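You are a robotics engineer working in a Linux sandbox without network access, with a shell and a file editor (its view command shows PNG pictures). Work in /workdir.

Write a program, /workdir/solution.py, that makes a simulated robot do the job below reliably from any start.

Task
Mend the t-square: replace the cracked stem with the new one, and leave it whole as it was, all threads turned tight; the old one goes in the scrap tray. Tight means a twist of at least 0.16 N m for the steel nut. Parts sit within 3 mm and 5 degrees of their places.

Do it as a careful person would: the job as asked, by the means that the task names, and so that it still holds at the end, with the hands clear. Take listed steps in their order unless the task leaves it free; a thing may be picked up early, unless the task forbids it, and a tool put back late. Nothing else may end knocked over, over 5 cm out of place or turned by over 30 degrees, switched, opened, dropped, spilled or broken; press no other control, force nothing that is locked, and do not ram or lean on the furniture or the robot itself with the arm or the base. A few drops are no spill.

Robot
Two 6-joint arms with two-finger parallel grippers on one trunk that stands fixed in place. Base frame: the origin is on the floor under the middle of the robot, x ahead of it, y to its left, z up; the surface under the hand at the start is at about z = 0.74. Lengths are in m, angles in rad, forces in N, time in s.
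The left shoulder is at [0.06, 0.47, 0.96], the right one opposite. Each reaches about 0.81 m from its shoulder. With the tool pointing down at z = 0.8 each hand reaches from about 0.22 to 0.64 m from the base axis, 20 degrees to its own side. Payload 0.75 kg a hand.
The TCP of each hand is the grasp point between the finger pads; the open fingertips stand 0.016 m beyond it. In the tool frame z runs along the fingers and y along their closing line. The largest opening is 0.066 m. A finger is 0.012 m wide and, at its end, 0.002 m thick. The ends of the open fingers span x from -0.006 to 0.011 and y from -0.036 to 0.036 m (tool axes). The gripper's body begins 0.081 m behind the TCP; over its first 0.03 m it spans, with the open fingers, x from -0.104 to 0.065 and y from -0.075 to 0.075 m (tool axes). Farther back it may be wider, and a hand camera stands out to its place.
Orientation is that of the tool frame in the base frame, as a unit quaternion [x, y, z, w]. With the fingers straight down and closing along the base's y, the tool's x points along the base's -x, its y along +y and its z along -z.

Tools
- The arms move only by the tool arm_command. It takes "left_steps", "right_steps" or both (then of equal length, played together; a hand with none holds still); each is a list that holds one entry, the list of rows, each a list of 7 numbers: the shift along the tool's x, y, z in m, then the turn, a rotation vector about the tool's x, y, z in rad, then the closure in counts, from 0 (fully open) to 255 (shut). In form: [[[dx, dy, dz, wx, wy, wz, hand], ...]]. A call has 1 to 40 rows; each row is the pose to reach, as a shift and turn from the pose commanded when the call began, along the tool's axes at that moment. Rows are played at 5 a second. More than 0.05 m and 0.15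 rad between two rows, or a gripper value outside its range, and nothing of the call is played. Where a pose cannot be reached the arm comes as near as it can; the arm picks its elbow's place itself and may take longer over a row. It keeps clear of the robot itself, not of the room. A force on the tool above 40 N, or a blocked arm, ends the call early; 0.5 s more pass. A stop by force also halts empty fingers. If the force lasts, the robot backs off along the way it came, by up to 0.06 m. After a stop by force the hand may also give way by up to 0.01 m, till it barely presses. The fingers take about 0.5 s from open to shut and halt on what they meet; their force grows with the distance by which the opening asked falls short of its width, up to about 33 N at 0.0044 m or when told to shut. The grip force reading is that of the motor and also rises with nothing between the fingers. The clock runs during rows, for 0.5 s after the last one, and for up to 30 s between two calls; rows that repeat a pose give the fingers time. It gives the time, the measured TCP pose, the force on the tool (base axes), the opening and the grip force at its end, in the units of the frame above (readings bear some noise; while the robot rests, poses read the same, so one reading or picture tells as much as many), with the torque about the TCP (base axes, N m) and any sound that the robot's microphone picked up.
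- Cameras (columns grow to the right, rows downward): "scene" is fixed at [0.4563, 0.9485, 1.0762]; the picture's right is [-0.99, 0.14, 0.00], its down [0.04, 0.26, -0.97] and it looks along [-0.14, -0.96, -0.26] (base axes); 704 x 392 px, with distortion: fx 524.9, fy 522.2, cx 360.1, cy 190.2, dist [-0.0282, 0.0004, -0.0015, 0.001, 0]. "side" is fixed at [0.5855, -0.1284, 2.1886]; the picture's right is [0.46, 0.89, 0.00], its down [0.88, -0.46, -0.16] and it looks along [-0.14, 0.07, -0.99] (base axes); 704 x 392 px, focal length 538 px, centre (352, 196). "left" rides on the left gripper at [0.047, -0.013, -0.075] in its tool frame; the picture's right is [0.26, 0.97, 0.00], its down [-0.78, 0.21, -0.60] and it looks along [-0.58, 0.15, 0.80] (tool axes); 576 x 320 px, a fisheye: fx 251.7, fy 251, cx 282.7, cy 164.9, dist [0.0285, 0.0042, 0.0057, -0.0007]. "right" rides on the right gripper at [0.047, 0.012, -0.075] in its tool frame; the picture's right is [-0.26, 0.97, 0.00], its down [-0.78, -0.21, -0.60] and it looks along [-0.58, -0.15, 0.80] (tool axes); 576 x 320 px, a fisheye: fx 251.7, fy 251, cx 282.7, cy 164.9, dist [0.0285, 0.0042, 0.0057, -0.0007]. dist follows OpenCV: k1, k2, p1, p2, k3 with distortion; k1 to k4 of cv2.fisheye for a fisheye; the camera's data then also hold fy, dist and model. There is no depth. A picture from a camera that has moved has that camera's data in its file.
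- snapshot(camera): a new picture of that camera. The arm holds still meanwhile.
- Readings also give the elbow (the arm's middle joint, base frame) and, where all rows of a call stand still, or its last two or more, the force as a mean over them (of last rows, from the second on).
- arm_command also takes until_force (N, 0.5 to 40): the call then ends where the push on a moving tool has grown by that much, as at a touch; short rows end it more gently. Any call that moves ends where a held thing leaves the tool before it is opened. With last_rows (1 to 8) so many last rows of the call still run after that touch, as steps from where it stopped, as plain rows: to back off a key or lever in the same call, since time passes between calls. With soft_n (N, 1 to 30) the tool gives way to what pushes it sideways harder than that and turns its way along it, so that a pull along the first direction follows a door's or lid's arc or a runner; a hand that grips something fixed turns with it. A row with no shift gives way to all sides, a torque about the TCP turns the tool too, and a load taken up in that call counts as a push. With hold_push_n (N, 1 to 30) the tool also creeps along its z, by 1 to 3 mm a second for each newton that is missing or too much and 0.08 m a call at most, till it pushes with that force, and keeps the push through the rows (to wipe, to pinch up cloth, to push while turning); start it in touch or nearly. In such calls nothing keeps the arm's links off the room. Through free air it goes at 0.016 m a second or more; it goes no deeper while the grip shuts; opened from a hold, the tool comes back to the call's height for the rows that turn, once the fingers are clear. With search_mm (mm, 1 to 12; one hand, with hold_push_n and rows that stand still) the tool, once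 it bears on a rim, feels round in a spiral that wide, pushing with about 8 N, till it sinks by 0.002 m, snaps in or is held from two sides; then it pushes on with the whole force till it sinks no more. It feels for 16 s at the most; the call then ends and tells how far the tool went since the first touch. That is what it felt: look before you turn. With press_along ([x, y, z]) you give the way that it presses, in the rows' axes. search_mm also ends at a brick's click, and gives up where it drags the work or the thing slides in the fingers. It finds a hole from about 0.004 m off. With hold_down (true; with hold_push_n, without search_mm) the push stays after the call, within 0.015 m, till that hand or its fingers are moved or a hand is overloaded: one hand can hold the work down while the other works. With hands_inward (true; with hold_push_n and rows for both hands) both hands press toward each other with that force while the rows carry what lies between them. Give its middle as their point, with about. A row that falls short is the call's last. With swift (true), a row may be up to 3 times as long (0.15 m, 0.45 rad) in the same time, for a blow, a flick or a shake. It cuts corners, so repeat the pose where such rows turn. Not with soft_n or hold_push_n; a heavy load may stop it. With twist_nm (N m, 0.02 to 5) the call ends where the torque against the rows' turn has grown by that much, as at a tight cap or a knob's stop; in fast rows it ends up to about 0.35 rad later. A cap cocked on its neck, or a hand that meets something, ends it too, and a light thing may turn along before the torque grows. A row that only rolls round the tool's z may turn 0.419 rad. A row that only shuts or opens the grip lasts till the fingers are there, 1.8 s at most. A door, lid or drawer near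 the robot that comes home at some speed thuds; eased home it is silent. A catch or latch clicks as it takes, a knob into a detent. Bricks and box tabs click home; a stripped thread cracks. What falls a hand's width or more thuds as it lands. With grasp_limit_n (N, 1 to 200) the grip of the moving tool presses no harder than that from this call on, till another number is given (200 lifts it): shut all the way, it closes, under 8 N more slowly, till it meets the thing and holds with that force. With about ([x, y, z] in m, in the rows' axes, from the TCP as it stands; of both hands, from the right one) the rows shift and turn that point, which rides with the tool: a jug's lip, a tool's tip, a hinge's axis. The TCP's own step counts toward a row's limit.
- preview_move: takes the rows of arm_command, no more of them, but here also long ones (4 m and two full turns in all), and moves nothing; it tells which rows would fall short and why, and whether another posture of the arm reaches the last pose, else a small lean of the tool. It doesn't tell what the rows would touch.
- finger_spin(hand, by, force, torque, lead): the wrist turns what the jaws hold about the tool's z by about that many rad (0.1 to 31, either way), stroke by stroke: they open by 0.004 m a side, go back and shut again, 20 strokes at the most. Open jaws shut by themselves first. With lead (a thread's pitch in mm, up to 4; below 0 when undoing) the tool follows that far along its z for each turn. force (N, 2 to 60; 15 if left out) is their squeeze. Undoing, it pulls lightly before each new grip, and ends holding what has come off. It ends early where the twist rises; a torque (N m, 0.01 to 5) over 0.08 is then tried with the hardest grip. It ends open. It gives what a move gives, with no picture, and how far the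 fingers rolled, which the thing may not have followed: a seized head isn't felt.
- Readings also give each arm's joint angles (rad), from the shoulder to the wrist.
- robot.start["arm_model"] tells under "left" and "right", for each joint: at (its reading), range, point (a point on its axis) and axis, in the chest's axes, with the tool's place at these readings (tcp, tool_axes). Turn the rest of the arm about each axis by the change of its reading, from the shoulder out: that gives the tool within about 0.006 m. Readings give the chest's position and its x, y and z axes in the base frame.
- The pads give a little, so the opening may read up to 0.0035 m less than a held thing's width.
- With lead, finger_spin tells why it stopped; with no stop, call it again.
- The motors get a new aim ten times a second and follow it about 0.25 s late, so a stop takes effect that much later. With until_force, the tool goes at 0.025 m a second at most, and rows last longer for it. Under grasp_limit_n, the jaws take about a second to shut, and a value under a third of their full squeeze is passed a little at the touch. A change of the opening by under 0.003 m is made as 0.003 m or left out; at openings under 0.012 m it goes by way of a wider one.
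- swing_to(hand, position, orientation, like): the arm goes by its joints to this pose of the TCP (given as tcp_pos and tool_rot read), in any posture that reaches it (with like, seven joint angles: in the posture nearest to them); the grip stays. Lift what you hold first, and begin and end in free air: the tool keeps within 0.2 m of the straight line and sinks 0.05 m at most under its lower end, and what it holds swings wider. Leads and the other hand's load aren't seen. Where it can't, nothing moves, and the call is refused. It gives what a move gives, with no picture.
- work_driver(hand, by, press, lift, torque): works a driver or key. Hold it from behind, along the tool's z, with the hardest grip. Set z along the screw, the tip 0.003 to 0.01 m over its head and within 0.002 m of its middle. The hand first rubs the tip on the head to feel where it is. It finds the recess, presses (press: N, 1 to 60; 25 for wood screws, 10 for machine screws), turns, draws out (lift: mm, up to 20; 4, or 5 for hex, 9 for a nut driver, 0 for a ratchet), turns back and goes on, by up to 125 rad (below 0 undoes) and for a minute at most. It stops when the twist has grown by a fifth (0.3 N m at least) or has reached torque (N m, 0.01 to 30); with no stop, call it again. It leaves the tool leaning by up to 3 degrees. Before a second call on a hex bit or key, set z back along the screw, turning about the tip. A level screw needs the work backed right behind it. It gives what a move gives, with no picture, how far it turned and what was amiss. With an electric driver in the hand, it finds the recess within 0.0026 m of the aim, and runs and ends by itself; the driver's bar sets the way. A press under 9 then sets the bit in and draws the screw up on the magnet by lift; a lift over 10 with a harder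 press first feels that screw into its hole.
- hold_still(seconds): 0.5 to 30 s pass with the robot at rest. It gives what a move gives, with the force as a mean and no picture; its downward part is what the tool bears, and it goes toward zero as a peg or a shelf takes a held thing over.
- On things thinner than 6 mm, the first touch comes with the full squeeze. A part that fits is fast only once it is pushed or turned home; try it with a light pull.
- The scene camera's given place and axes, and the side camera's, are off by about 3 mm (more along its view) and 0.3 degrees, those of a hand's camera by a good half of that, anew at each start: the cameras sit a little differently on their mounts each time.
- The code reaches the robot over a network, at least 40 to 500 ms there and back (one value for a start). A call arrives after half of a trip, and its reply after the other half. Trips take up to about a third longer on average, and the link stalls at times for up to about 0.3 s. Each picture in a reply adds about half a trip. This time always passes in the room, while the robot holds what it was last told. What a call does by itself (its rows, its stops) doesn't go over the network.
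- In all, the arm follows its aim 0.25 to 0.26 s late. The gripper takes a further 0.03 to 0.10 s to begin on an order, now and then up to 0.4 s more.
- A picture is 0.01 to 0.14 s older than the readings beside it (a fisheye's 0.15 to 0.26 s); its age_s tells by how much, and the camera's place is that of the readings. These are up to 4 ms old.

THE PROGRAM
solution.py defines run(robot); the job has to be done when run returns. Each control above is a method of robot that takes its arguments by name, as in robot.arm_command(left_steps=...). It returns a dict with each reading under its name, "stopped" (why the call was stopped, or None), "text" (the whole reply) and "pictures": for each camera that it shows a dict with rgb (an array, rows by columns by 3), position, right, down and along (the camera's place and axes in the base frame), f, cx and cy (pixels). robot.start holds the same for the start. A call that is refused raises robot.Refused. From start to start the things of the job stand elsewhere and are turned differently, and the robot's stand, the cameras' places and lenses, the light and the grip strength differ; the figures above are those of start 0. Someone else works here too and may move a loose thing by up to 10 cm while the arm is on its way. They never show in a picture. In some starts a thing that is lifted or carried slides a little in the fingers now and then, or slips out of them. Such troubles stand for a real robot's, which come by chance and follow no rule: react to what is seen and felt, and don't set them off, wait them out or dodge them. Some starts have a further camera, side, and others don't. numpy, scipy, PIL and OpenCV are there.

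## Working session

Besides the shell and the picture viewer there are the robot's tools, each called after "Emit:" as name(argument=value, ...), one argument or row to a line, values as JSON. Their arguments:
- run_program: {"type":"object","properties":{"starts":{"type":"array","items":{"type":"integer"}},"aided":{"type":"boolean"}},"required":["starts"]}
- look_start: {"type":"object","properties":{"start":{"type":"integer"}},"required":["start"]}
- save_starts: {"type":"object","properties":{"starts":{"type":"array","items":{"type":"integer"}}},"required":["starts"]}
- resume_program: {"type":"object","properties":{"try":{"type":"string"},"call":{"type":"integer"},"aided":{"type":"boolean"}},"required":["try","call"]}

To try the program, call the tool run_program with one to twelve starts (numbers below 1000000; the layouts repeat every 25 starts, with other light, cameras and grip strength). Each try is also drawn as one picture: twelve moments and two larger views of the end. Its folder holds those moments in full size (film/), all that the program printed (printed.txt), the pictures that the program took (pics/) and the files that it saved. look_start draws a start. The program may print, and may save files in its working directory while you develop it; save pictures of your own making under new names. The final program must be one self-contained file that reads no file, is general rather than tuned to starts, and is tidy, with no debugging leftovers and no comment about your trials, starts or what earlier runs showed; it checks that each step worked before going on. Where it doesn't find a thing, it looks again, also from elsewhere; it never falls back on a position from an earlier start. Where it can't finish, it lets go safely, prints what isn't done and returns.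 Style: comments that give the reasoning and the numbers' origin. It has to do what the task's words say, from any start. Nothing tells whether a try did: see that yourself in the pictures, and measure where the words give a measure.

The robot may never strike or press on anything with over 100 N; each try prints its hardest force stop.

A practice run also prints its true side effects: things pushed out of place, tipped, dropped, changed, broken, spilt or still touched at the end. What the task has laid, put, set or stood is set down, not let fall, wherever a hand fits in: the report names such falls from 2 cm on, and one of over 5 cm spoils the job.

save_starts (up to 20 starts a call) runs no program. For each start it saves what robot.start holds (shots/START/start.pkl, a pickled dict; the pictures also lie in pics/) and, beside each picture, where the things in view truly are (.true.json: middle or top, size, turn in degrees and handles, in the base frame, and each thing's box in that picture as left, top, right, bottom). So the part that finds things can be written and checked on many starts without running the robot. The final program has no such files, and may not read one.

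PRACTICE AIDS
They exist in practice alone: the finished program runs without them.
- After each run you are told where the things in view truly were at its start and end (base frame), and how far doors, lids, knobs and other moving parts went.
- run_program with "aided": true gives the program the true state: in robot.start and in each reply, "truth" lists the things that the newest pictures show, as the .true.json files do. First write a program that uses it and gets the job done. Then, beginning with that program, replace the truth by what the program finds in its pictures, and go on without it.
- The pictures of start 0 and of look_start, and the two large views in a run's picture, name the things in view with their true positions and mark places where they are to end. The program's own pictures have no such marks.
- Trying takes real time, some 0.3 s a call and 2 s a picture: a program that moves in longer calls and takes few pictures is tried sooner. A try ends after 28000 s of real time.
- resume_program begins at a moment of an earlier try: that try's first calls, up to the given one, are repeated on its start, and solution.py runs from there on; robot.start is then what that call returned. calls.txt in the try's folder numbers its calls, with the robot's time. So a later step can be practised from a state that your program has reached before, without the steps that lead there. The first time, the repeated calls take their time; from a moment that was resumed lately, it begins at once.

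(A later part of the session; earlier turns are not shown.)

Emit:
run_program(
  starts=[224,225,226,227,228,229,230,231,232,233,234,235],
)

```text
start 224: the program ran to its end; ended at 905 s after 597 calls; force stops 0; side effects: none; picture: runs/045_start224/film.png
truly, at the start (base frame, m): setting jig middle [0.431, -0.088, 0.754], turned -120.0 degrees; walnut square head middle [0.502, 0.032, 0.772], turned -120.0 degrees; new stem middle [0.458, -0.388, 0.762], turned -169.0 degrees; clamp strip middle [0.502, 0.032, 0.777], turned -120.0 degrees; steel nut middle [0.474, 0.049, 0.787], turned -120.0 degrees; steel nut middle [0.53, 0.016, 0.787], turned -120.0 degrees; cracked stem middle [0.434, -0.083, 0.771], turned -120.0 degrees; scrap tray top [0.465, 0.204, 0.744], turned 1.0 degrees; spare stem board middle [0.458, -0.388, 0.75], turned -169.0 degrees; scrap tray middle [0.465, 0.204, 0.755], turned 1.0 degrees
truly, at the end (base frame, m): setting jig middle [0.423, -0.098, 0.754], turned -118.0 degrees; walnut square head middle [0.489, 0.025, 0.772], turned -118.0 degrees; new stem middle [0.426, -0.093, 0.771], turned -119.0 degrees; clamp strip middle [0.49, 0.025, 0.777], turned -119.0 degrees; steel nut middle [0.461, 0.041, 0.787], turned -162.0 degrees; steel nut middle [0.517, 0.01, 0.787], turned -100.0 degrees; cracked stem middle [0.465, 0.205, 0.746], turned 1.0 degrees; scrap tray top [0.465, 0.204, 0.744], turned 1.0 degrees; spare stem board middle [0.458, -0.388, 0.75], turned -169.0 degrees; scrap tray middle [0.465, 0.204, 0.755], turned 1.0 degrees
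the t-square is mended

start 225: the program ran to its end; ended at 886 s after 543 calls; force stops 0; side effects: none; picture: runs/045_start225/film.png
truly, at the start (base frame, m): setting jig middle [0.376, 0.006, 0.754], turned -95.0 degrees; walnut square head middle [0.389, 0.146, 0.772], turned -95.0 degrees; new stem middle [0.463, -0.309, 0.762], turned -171.0 degrees; clamp strip middle [0.389, 0.146, 0.777], turned -95.0 degrees; steel nut middle [0.357, 0.149, 0.787], turned -95.0 degrees; steel nut middle [0.42, 0.143, 0.787], turned -95.0 degrees; cracked stem middle [0.376, 0.012, 0.771], turned -95.0 degrees; scrap tray top [0.464, 0.329, 0.744], turned 10.0 degrees; scrap tray middle [0.464, 0.329, 0.755], turned 10.0 degrees; spare stem board middle [0.463, -0.309, 0.75], turned -171.0 degrees
truly, at the end (base frame, m): setting jig middle [0.376, 0.006, 0.754], turned -95.0 degrees; walnut square head middle [0.39, 0.145, 0.772], turned -96.0 degrees; new stem middle [0.378, 0.012, 0.771], turned -95.0 degrees; clamp strip middle [0.39, 0.145, 0.777], turned -96.0 degrees; steel nut middle [0.358, 0.148, 0.787], turned 97.0 degrees; steel nut middle [0.422, 0.142, 0.787], turned -95.0 degrees; cracked stem middle [0.467, 0.33, 0.746], turned 10.0 degrees; scrap tray top [0.464, 0.329, 0.744], turned 10.0 degrees; spare stem board middle [0.463, -0.309, 0.75], turned -171.0 degrees; scrap tray middle [0.464, 0.329, 0.755], turned 10.0 degrees
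the t-square is mended

start 226: the program ran to its end; ended at 1014 s after 564 calls; force stops 0; side effects: none; picture: runs/045_start226/film.png
truly, at the start (base frame, m): setting jig middle [0.39, 0.069, 0.754], turned -98.0 degrees; walnut square head middle [0.408, 0.208, 0.772], turned -98.0 degrees; new stem middle [0.461, -0.255, 0.762], turned 155.0 degrees; clamp strip middle [0.408, 0.208, 0.777], turned -98.0 degrees; steel nut middle [0.377, 0.212, 0.787], turned -98.0 degrees; steel nut middle [0.44, 0.204, 0.787], turned -98.0 degrees; cracked stem middle [0.391, 0.075, 0.771], turned -98.0 degrees; scrap tray top [0.471, 0.376, 0.744], turned -7.0 degrees; scrap tray middle [0.471, 0.376, 0.755], turned -7.0 degrees; spare stem board middle [0.461, -0.255, 0.75], turned 155.0 degrees
truly, at the end (base frame, m): setting jig middle [0.391, 0.068, 0.754], turned -98.0 degrees; walnut square head middle [0.41, 0.207, 0.772], turned -98.0 degrees; new stem middle [0.391, 0.074, 0.771], turned -98.0 degrees; clamp strip middle [0.41, 0.207, 0.777], turned -98.0 degrees; steel nut middle [0.378, 0.212, 0.787], turned -97.0 degrees; steel nut middle [0.442, 0.203, 0.787], turned -99.0 degrees; cracked stem middle [0.474, 0.374, 0.746], turned -7.0 degrees; scrap tray top [0.471, 0.376, 0.744], turned -7.0 degrees; spare stem board middle [0.461, -0.255, 0.75], turned 155.0 degrees; scrap tray middle [0.471, 0.376, 0.755], turned -7.0 degrees
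setback: the left arm did not get there (stopped in row 4 (left hand): the held thing left the tool; the commanded pose is now the measured one)
setback: the left arm did not get there (stopped in row 8 (left hand): the held thing left the tool; the commanded pose is now the measured one)
the t-square is mended

start 227: the program ran to its end; ended at 889 s after 634 calls; force stops 0; side effects: none; picture: runs/045_start227/film.png
truly, at the start (base frame, m): setting jig middle [0.559, 0.004, 0.754], turned -46.0 degrees; walnut square head middle [0.461, 0.105, 0.772], turned -46.0 degrees; new stem middle [0.495, -0.304, 0.762], turned 169.0 degrees; clamp strip middle [0.461, 0.105, 0.777], turned -46.0 degrees; steel nut middle [0.438, 0.083, 0.787], turned -46.0 degrees; steel nut middle [0.485, 0.127, 0.787], turned -46.0 degrees; cracked stem middle [0.554, 0.009, 0.771], turned -46.0 degrees; scrap tray top [0.506, 0.337, 0.744], turned -7.0 degrees; scrap tray middle [0.506, 0.337, 0.755], turned -7.0 degrees; spare stem board middle [0.495, -0.304, 0.75], turned 169.0 degrees
truly, at the end (base frame, m): setting jig middle [0.559, 0.004, 0.754], turned -46.0 degrees; walnut square head middle [0.462, 0.105, 0.772], turned -46.0 degrees; new stem middle [0.554, 0.007, 0.771], turned -47.0 degrees; clamp strip middle [0.462, 0.105, 0.777], turned -46.0 degrees; steel nut middle [0.439, 0.083, 0.787], turned -36.0 degrees; steel nut middle [0.485, 0.127, 0.787], turned -17.0 degrees; cracked stem middle [0.512, 0.335, 0.746], turned -6.0 degrees; scrap tray top [0.506, 0.337, 0.744], turned -7.0 degrees; spare stem board middle [0.495, -0.304, 0.75], turned 169.0 degrees; scrap tray middle [0.506, 0.337, 0.755], turned -7.0 degrees
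the t-square is mended

start 228: the program ran to its end; ended at 763 s after 521 calls; force stops 0; side effects: none; picture: runs/045_start228/film.png
truly, at the start (base frame, m): setting jig middle [0.376, 0.011, 0.754], turned -81.0 degrees; walnut square head middle [0.353, 0.149, 0.772], turned -81.0 degrees; new stem middle [0.463, -0.27, 0.762], turned 178.0 degrees; clamp strip middle [0.353, 0.149, 0.777], turned -81.0 degrees; steel nut middle [0.321, 0.144, 0.787], turned -81.0 degrees; steel nut middle [0.384, 0.155, 0.787], turned -81.0 degrees; cracked stem middle [0.375, 0.017, 0.771], turned -81.0 degrees; scrap tray top [0.504, 0.302, 0.744], turned 2.0 degrees; scrap tray middle [0.504, 0.302, 0.755], turned 2.0 degrees; spare stem board middle [0.463, -0.27, 0.75], turned 178.0 degrees
truly, at the end (base frame, m): setting jig middle [0.376, 0.01, 0.754], turned -81.0 degrees; walnut square head middle [0.354, 0.149, 0.772], turned -81.0 degrees; new stem middle [0.375, 0.016, 0.771], turned -81.0 degrees; clamp strip middle [0.354, 0.148, 0.777], turned -81.0 degrees; steel nut middle [0.322, 0.144, 0.787], turned -71.0 degrees; steel nut middle [0.385, 0.154, 0.787], turned -73.0 degrees; cracked stem middle [0.51, 0.302, 0.746], turned 3.0 degrees; scrap tray top [0.504, 0.302, 0.744], turned 2.0 degrees; spare stem board middle [0.463, -0.27, 0.75], turned 178.0 degrees; scrap tray middle [0.504, 0.302, 0.755], turned 2.0 degrees
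the t-square is mended

start 229: the program ran to its end; ended at 996 s after 637 calls; force stops 0; side effects: none; picture: runs/045_start229/film.png
truly, at the start (base frame, m): setting jig middle [0.479, -0.089, 0.754], turned -106.0 degrees; walnut square head middle [0.517, 0.045, 0.772], turned -106.0 degrees; new stem middle [0.482, -0.404, 0.762], turned 177.0 degrees; clamp strip middle [0.517, 0.046, 0.777], turned -106.0 degrees; steel nut middle [0.486, 0.054, 0.787], turned -106.0 degrees; steel nut middle [0.547, 0.037, 0.787], turned -106.0 degrees; cracked stem middle [0.481, -0.084, 0.771], turned -106.0 degrees; scrap tray top [0.491, 0.209, 0.744], turned 2.0 degrees; scrap tray middle [0.491, 0.209, 0.755], turned 2.0 degrees; spare stem board middle [0.482, -0.404, 0.75], turned 177.0 degrees
truly, at the end (base frame, m): setting jig middle [0.478, -0.096, 0.754], turned -106.0 degrees; walnut square head middle [0.516, 0.038, 0.772], turned -106.0 degrees; new stem middle [0.478, -0.09, 0.771], turned -106.0 degrees; clamp strip middle [0.516, 0.039, 0.777], turned -107.0 degrees; steel nut middle [0.485, 0.047, 0.787], turned -90.0 degrees; steel nut middle [0.546, 0.03, 0.787], turned -55.0 degrees; cracked stem middle [0.496, 0.208, 0.746], turned 2.0 degrees; scrap tray top [0.491, 0.209, 0.744], turned 2.0 degrees; spare stem board middle [0.482, -0.404, 0.75], turned 177.0 degrees; scrap tray middle [0.491, 0.209, 0.755], turned 2.0 degrees
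the t-square is mended

start 230: the program ran to its end; ended at 834 s after 549 calls; force stops 0; side effects: none; picture: runs/045_start230/film.png
truly, at the start (base frame, m): setting jig middle [0.485, 0.037, 0.754], turned -89.0 degrees; walnut square head middle [0.481, 0.177, 0.772], turned -89.0 degrees; new stem middle [0.437, -0.256, 0.762], turned 170.0 degrees; clamp strip middle [0.481, 0.177, 0.777], turned -89.0 degrees; steel nut middle [0.449, 0.176, 0.787], turned -89.0 degrees; steel nut middle [0.513, 0.178, 0.787], turned -89.0 degrees; cracked stem middle [0.485, 0.043, 0.771], turned -89.0 degrees; scrap tray top [0.474, 0.308, 0.744], turned -1.0 degrees; scrap tray middle [0.474, 0.308, 0.755], turned -1.0 degrees; spare stem board middle [0.437, -0.256, 0.75], turned 170.0 degrees
truly, at the end (base frame, m): setting jig middle [0.485, 0.036, 0.754], turned -89.0 degrees; walnut square head middle [0.482, 0.176, 0.772], turned -89.0 degrees; new stem middle [0.485, 0.043, 0.771], turned -89.0 degrees; clamp strip middle [0.483, 0.177, 0.777], turned -89.0 degrees; steel nut middle [0.45, 0.176, 0.787], turned -82.0 degrees; steel nut middle [0.514, 0.177, 0.787], turned -89.0 degrees; cracked stem middle [0.478, 0.309, 0.746], turned -1.0 degrees; scrap tray top [0.474, 0.308, 0.744], turned -1.0 degrees; spare stem board middle [0.437, -0.256, 0.75], turned 170.0 degrees; scrap tray middle [0.474, 0.308, 0.755], turned -1.0 degrees
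setback: the left arm did not get there (stopped in row 6 (left hand): the held thing left the tool; the commanded pose is now the measured one)
the t-square is mended

start 231: the program ran to its end; ended at 911 s after 572 calls; force stops 0; side effects: none; picture: runs/045_start231/film.png
truly, at the start (base frame, m): setting jig middle [0.557, 0.05, 0.754], turned -88.0 degrees; walnut square head middle [0.554, 0.19, 0.772], turned -88.0 degrees; new stem middle [0.491, -0.241, 0.762], turned -176.0 degrees; clamp strip middle [0.554, 0.19, 0.777], turned -88.0 degrees; steel nut middle [0.522, 0.189, 0.787], turned -88.0 degrees; steel nut middle [0.585, 0.191, 0.787], turned -88.0 degrees; cracked stem middle [0.557, 0.056, 0.771], turned -88.0 degrees; scrap tray top [0.539, 0.327, 0.744], turned 3.0 degrees; spare stem board middle [0.491, -0.241, 0.75], turned -176.0 degrees; scrap tray middle [0.539, 0.327, 0.755], turned 3.0 degrees
truly, at the end (base frame, m): setting jig middle [0.556, 0.041, 0.754], turned -88.0 degrees; walnut square head middle [0.551, 0.181, 0.772], turned -88.0 degrees; new stem middle [0.558, 0.047, 0.771], turned -87.0 degrees; clamp strip middle [0.551, 0.181, 0.777], turned -87.0 degrees; steel nut middle [0.519, 0.18, 0.787], turned -64.0 degrees; steel nut middle [0.583, 0.182, 0.787], turned -71.0 degrees; cracked stem middle [0.543, 0.327, 0.746], turned 3.0 degrees; scrap tray top [0.539, 0.328, 0.744], turned 3.0 degrees; spare stem board middle [0.491, -0.241, 0.75], turned -176.0 degrees; scrap tray middle [0.539, 0.328, 0.755], turned 3.0 degrees
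the t-square is mended

start 232: the program ran to its end; ended at 895 s after 647 calls; force stops 0; side effects: none; picture: runs/045_start232/film.png
truly, at the start (base frame, m): setting jig middle [0.551, 0.087, 0.754], turned -93.0 degrees; walnut square head middle [0.558, 0.227, 0.772], turned -93.0 degrees; new stem middle [0.417, -0.211, 0.762], turned -164.0 degrees; clamp strip middle [0.558, 0.227, 0.777], turned -93.0 degrees; steel nut middle [0.526, 0.229, 0.787], turned -93.0 degrees; steel nut middle [0.59, 0.226, 0.787], turned -93.0 degrees; cracked stem middle [0.552, 0.093, 0.771], turned -93.0 degrees; scrap tray top [0.459, 0.377, 0.744], turned 8.0 degrees; scrap tray middle [0.459, 0.377, 0.755], turned 8.0 degrees; spare stem board middle [0.417, -0.211, 0.75], turned -164.0 degrees
truly, at the end (base frame, m): setting jig middle [0.554, 0.084, 0.754], turned -94.0 degrees; walnut square head middle [0.562, 0.224, 0.772], turned -94.0 degrees; new stem middle [0.554, 0.09, 0.771], turned -94.0 degrees; clamp strip middle [0.563, 0.224, 0.777], turned -94.0 degrees; steel nut middle [0.531, 0.226, 0.787], turned -94.0 degrees; steel nut middle [0.594, 0.222, 0.787], turned -85.0 degrees; cracked stem middle [0.464, 0.378, 0.746], turned 8.0 degrees; scrap tray top [0.459, 0.377, 0.744], turned 8.0 degrees; spare stem board middle [0.417, -0.211, 0.75], turned -164.0 degrees; scrap tray middle [0.459, 0.377, 0.755], turned 8.0 degrees
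the t-square is mended

start 233: the program ran to its end; ended at 852 s after 536 calls; force stops 0; side effects: none; picture: runs/045_start233/film.png
truly, at the start (base frame, m): setting jig middle [0.562, 0.061, 0.754], turned -65.0 degrees; walnut square head middle [0.503, 0.188, 0.772], turned -65.0 degrees; new stem middle [0.429, -0.25, 0.762], turned -175.0 degrees; clamp strip middle [0.503, 0.188, 0.777], turned -65.0 degrees; steel nut middle [0.474, 0.175, 0.787], turned -65.0 degrees; steel nut middle [0.532, 0.201, 0.787], turned -65.0 degrees; cracked stem middle [0.559, 0.066, 0.771], turned -65.0 degrees; scrap tray top [0.463, 0.363, 0.744], turned -4.0 degrees; scrap tray middle [0.463, 0.363, 0.755], turned -4.0 degrees; spare stem board middle [0.429, -0.25, 0.75], turned -175.0 degrees
truly, at the end (base frame, m): setting jig middle [0.563, 0.06, 0.754], turned -65.0 degrees; walnut square head middle [0.505, 0.188, 0.772], turned -66.0 degrees; new stem middle [0.56, 0.066, 0.771], turned -66.0 degrees; clamp strip middle [0.505, 0.188, 0.777], turned -66.0 degrees; steel nut middle [0.476, 0.175, 0.787], turned -40.0 degrees; steel nut middle [0.534, 0.201, 0.787], turned -55.0 degrees; cracked stem middle [0.466, 0.362, 0.746], turned -4.0 degrees; scrap tray top [0.463, 0.363, 0.744], turned -4.0 degrees; spare stem board middle [0.429, -0.25, 0.75], turned -175.0 degrees; scrap tray middle [0.463, 0.363, 0.755], turned -4.0 degrees
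the t-square is mended

start 234: the program ran to its end; ended at 1063 s after 637 calls; force stops 0; side effects: none; picture: runs/045_start234/film.png
truly, at the start (base frame, m): setting jig middle [0.495, 0.064, 0.754], turned -104.0 degrees; walnut square head middle [0.528, 0.2, 0.772], turned -104.0 degrees; new stem middle [0.444, -0.26, 0.762], turned 174.0 degrees; clamp strip middle [0.528, 0.2, 0.777], turned -104.0 degrees; steel nut middle [0.497, 0.208, 0.787], turned -104.0 degrees; steel nut middle [0.559, 0.193, 0.787], turned -104.0 degrees; cracked stem middle [0.496, 0.07, 0.771], turned -104.0 degrees; scrap tray top [0.458, 0.37, 0.744], turned 7.0 degrees; spare stem board middle [0.444, -0.26, 0.75], turned 174.0 degrees; scrap tray middle [0.458, 0.37, 0.755], turned 7.0 degrees
truly, at the end (base frame, m): setting jig middle [0.495, 0.064, 0.754], turned -104.0 degrees; walnut square head middle [0.529, 0.2, 0.772], turned -104.0 degrees; new stem middle [0.496, 0.07, 0.771], turned -104.0 degrees; clamp strip middle [0.528, 0.2, 0.777], turned -104.0 degrees; steel nut middle [0.498, 0.208, 0.787], turned -84.0 degrees; steel nut middle [0.56, 0.192, 0.787], turned -65.0 degrees; cracked stem middle [0.461, 0.37, 0.746], turned 7.0 degrees; scrap tray top [0.458, 0.37, 0.744], turned 7.0 degrees; spare stem board middle [0.444, -0.26, 0.75], turned 174.0 degrees; scrap tray middle [0.458, 0.37, 0.755], turned 7.0 degrees
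the t-square is mended

start 235: the program ran to its end; ended at 861 s after 553 calls; force stops 0; side effects: none; picture: runs/045_start235/film.png
truly, at the start (base frame, m): setting jig middle [0.419, -0.046, 0.754], turned -102.0 degrees; walnut square head middle [0.449, 0.09, 0.772], turned -102.0 degrees; new stem middle [0.45, -0.339, 0.762], turned -175.0 degrees; clamp strip middle [0.449, 0.09, 0.777], turned -102.0 degrees; steel nut middle [0.418, 0.097, 0.787], turned -102.0 degrees; steel nut middle [0.48, 0.084, 0.787], turned -102.0 degrees; cracked stem middle [0.42, -0.041, 0.771], turned -102.0 degrees; scrap tray top [0.466, 0.283, 0.744], turned 15.0 degrees; scrap tray middle [0.466, 0.283, 0.755], turned 15.0 degrees; spare stem board middle [0.45, -0.339, 0.75], turned -175.0 degrees
truly, at the end (base frame, m): setting jig middle [0.419, -0.047, 0.754], turned -102.0 degrees; walnut square head middle [0.45, 0.09, 0.772], turned -103.0 degrees; new stem middle [0.421, -0.042, 0.771], turned -102.0 degrees; clamp strip middle [0.449, 0.09, 0.777], turned -102.0 degrees; steel nut middle [0.419, 0.097, 0.787], turned -75.0 degrees; steel nut middle [0.481, 0.083, 0.787], turned -73.0 degrees; cracked stem middle [0.469, 0.284, 0.746], turned 15.0 degrees; scrap tray top [0.466, 0.284, 0.744], turned 14.0 degrees; spare stem board middle [0.45, -0.339, 0.75], turned -175.0 degrees; scrap tray middle [0.466, 0.284, 0.755], turned 14.0 degrees
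the t-square is mended
```

```bash
cd /workdir; md5sum solution.py; ls runs/045_start226 runs/045_start226/film | head -30; grep -nE '#|"""' solution.py | grep -iE "start [0-9]|run |runs|trial|tried|earlier|practice|layout|debug|showed|seen to|test" | cut -c1-160
```

```text
dbcebd836dbfdfd0142ae457b5c296f6  solution.py
runs/045_start226:
calls.txt
film
film.png
pics
printed.txt
solution.py

runs/045_start226/film:
00_0s.png
01_48s.png
02_85s.png
03_121s.png
04_176s.png
05_245s.png
06_338s.png
07_468s.png
08_656s.png
09_771s.png
10_903s.png
11_1014s.png
654:    """A step did not go as it should; the text says how. It is looked at anew and tried again."""
1309:        # With an end hidden by a finger, the colours match farther along, so a first sighting is tried too.
```

View /workdir/runs/045_start226/film.png

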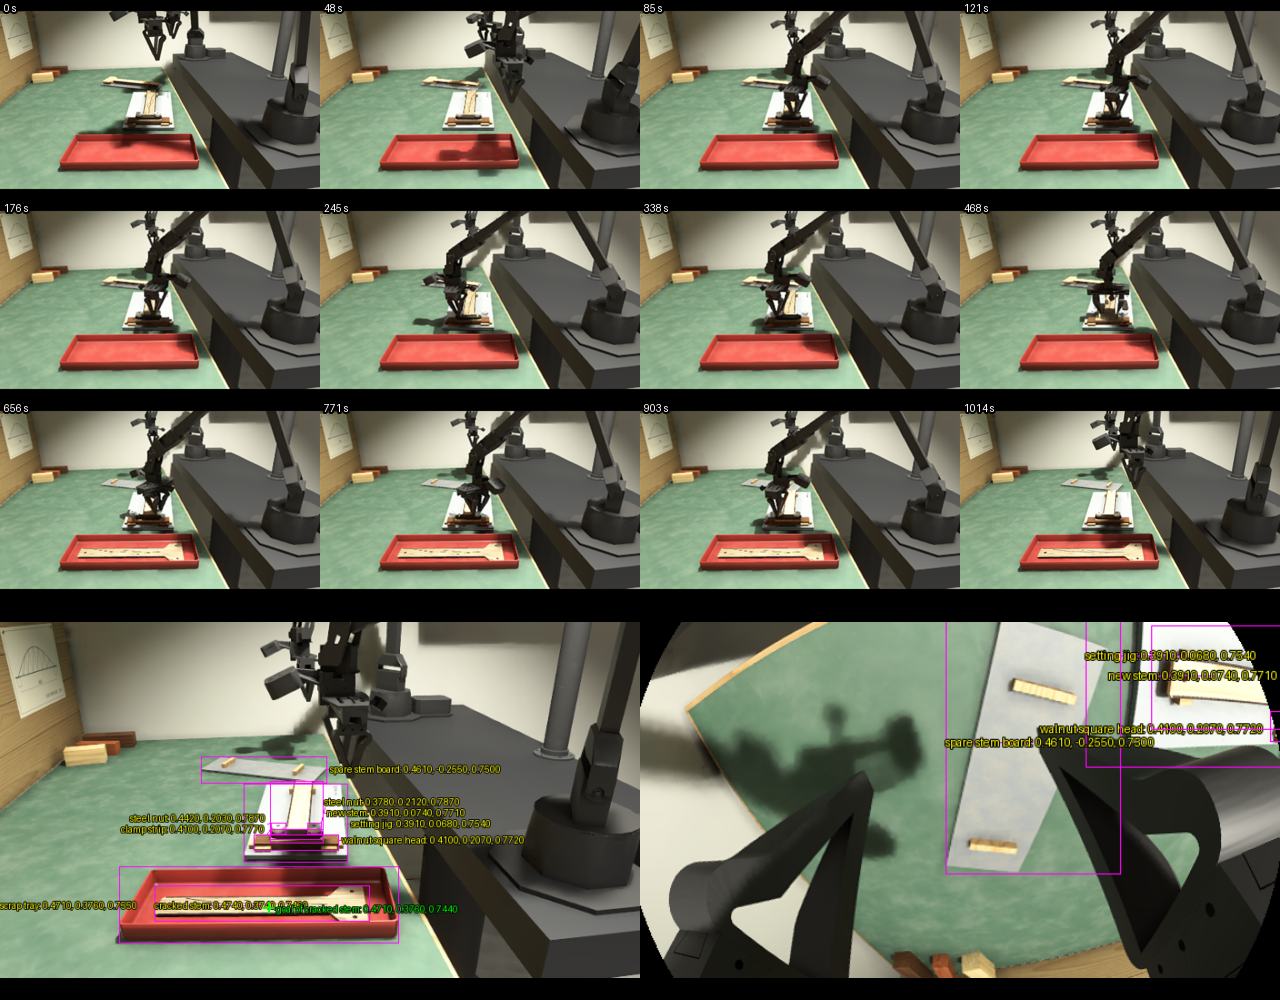

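```bash
cd /workdir && md5sum solution.py && wc -l solution.py && python3 -m py_compile solution.py && echo compiled && ls -d runs/045_* && for d in runs/045_*; do echo "== $d"; ls $d | tr '\n' ' '; echo; tail -n 12 $d/printed.txt; done
```

```text
dbcebd836dbfdfd0142ae457b5c296f6  solution.py
2413 solution.py
compiled
runs/045_start224
runs/045_start225
runs/045_start226
runs/045_start227
runs/045_start228
runs/045_start229
runs/045_start230
runs/045_start231
runs/045_start232
runs/045_start233
runs/045_start234
runs/045_start235
== runs/045_start224
calls.txt film film.png pics printed.txt solution.py 
the t-square is mended
== runs/045_start225
calls.txt film film.png pics printed.txt solution.py 
the t-square is mended
== runs/045_start226
calls.txt film film.png pics printed.txt solution.py 
setback: the left arm did not get there (stopped in row 4 (left hand): the held thing left the tool; the commanded pose is now the measured one)
setback: the left arm did not get there (stopped in row 8 (left hand): the held thing left the tool; the commanded pose is now the measured one)
the t-square is mended
== runs/045_start227
calls.txt film film.png pics printed.txt solution.py 
the t-square is mended
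== runs/045_start228
calls.txt film film.png pics printed.txt solution.py 
the t-square is mended
== runs/045_start229
calls.txt film film.png pics printed.txt solution.py 
the t-square is mended
== runs/045_start230
calls.txt film film.png pics printed.txt solution.py 
setback: the left arm did not get there (stopped in row 6 (left hand): the held thing left the tool; the commanded pose is now the measured one)
the t-square is mended
== runs/045_start231
calls.txt film film.png pics printed.txt solution.py 
the t-square is mended
== runs/045_start232
calls.txt film film.png pics printed.txt solution.py 
the t-square is mended
== runs/045_start233
calls.txt film film.png pics printed.txt solution.py 
the t-square is mended
== runs/045_start234
calls.txt film film.png pics printed.txt solution.py 
the t-square is mended
== runs/045_start235
calls.txt film film.png pics printed.txt solution.py 
the t-square is mended
```

View /workdir/runs/045_start230/film.png

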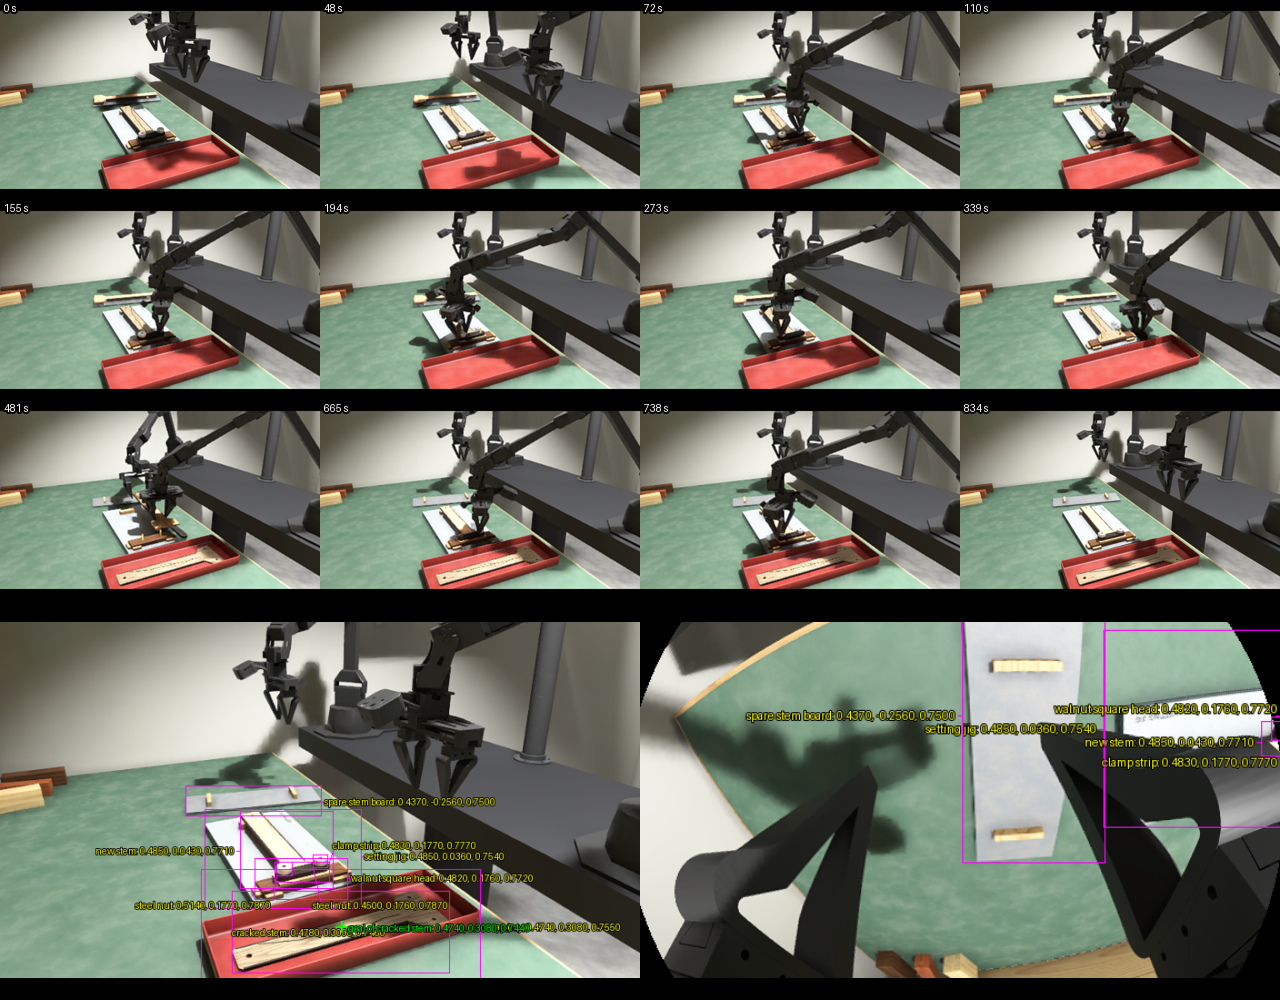

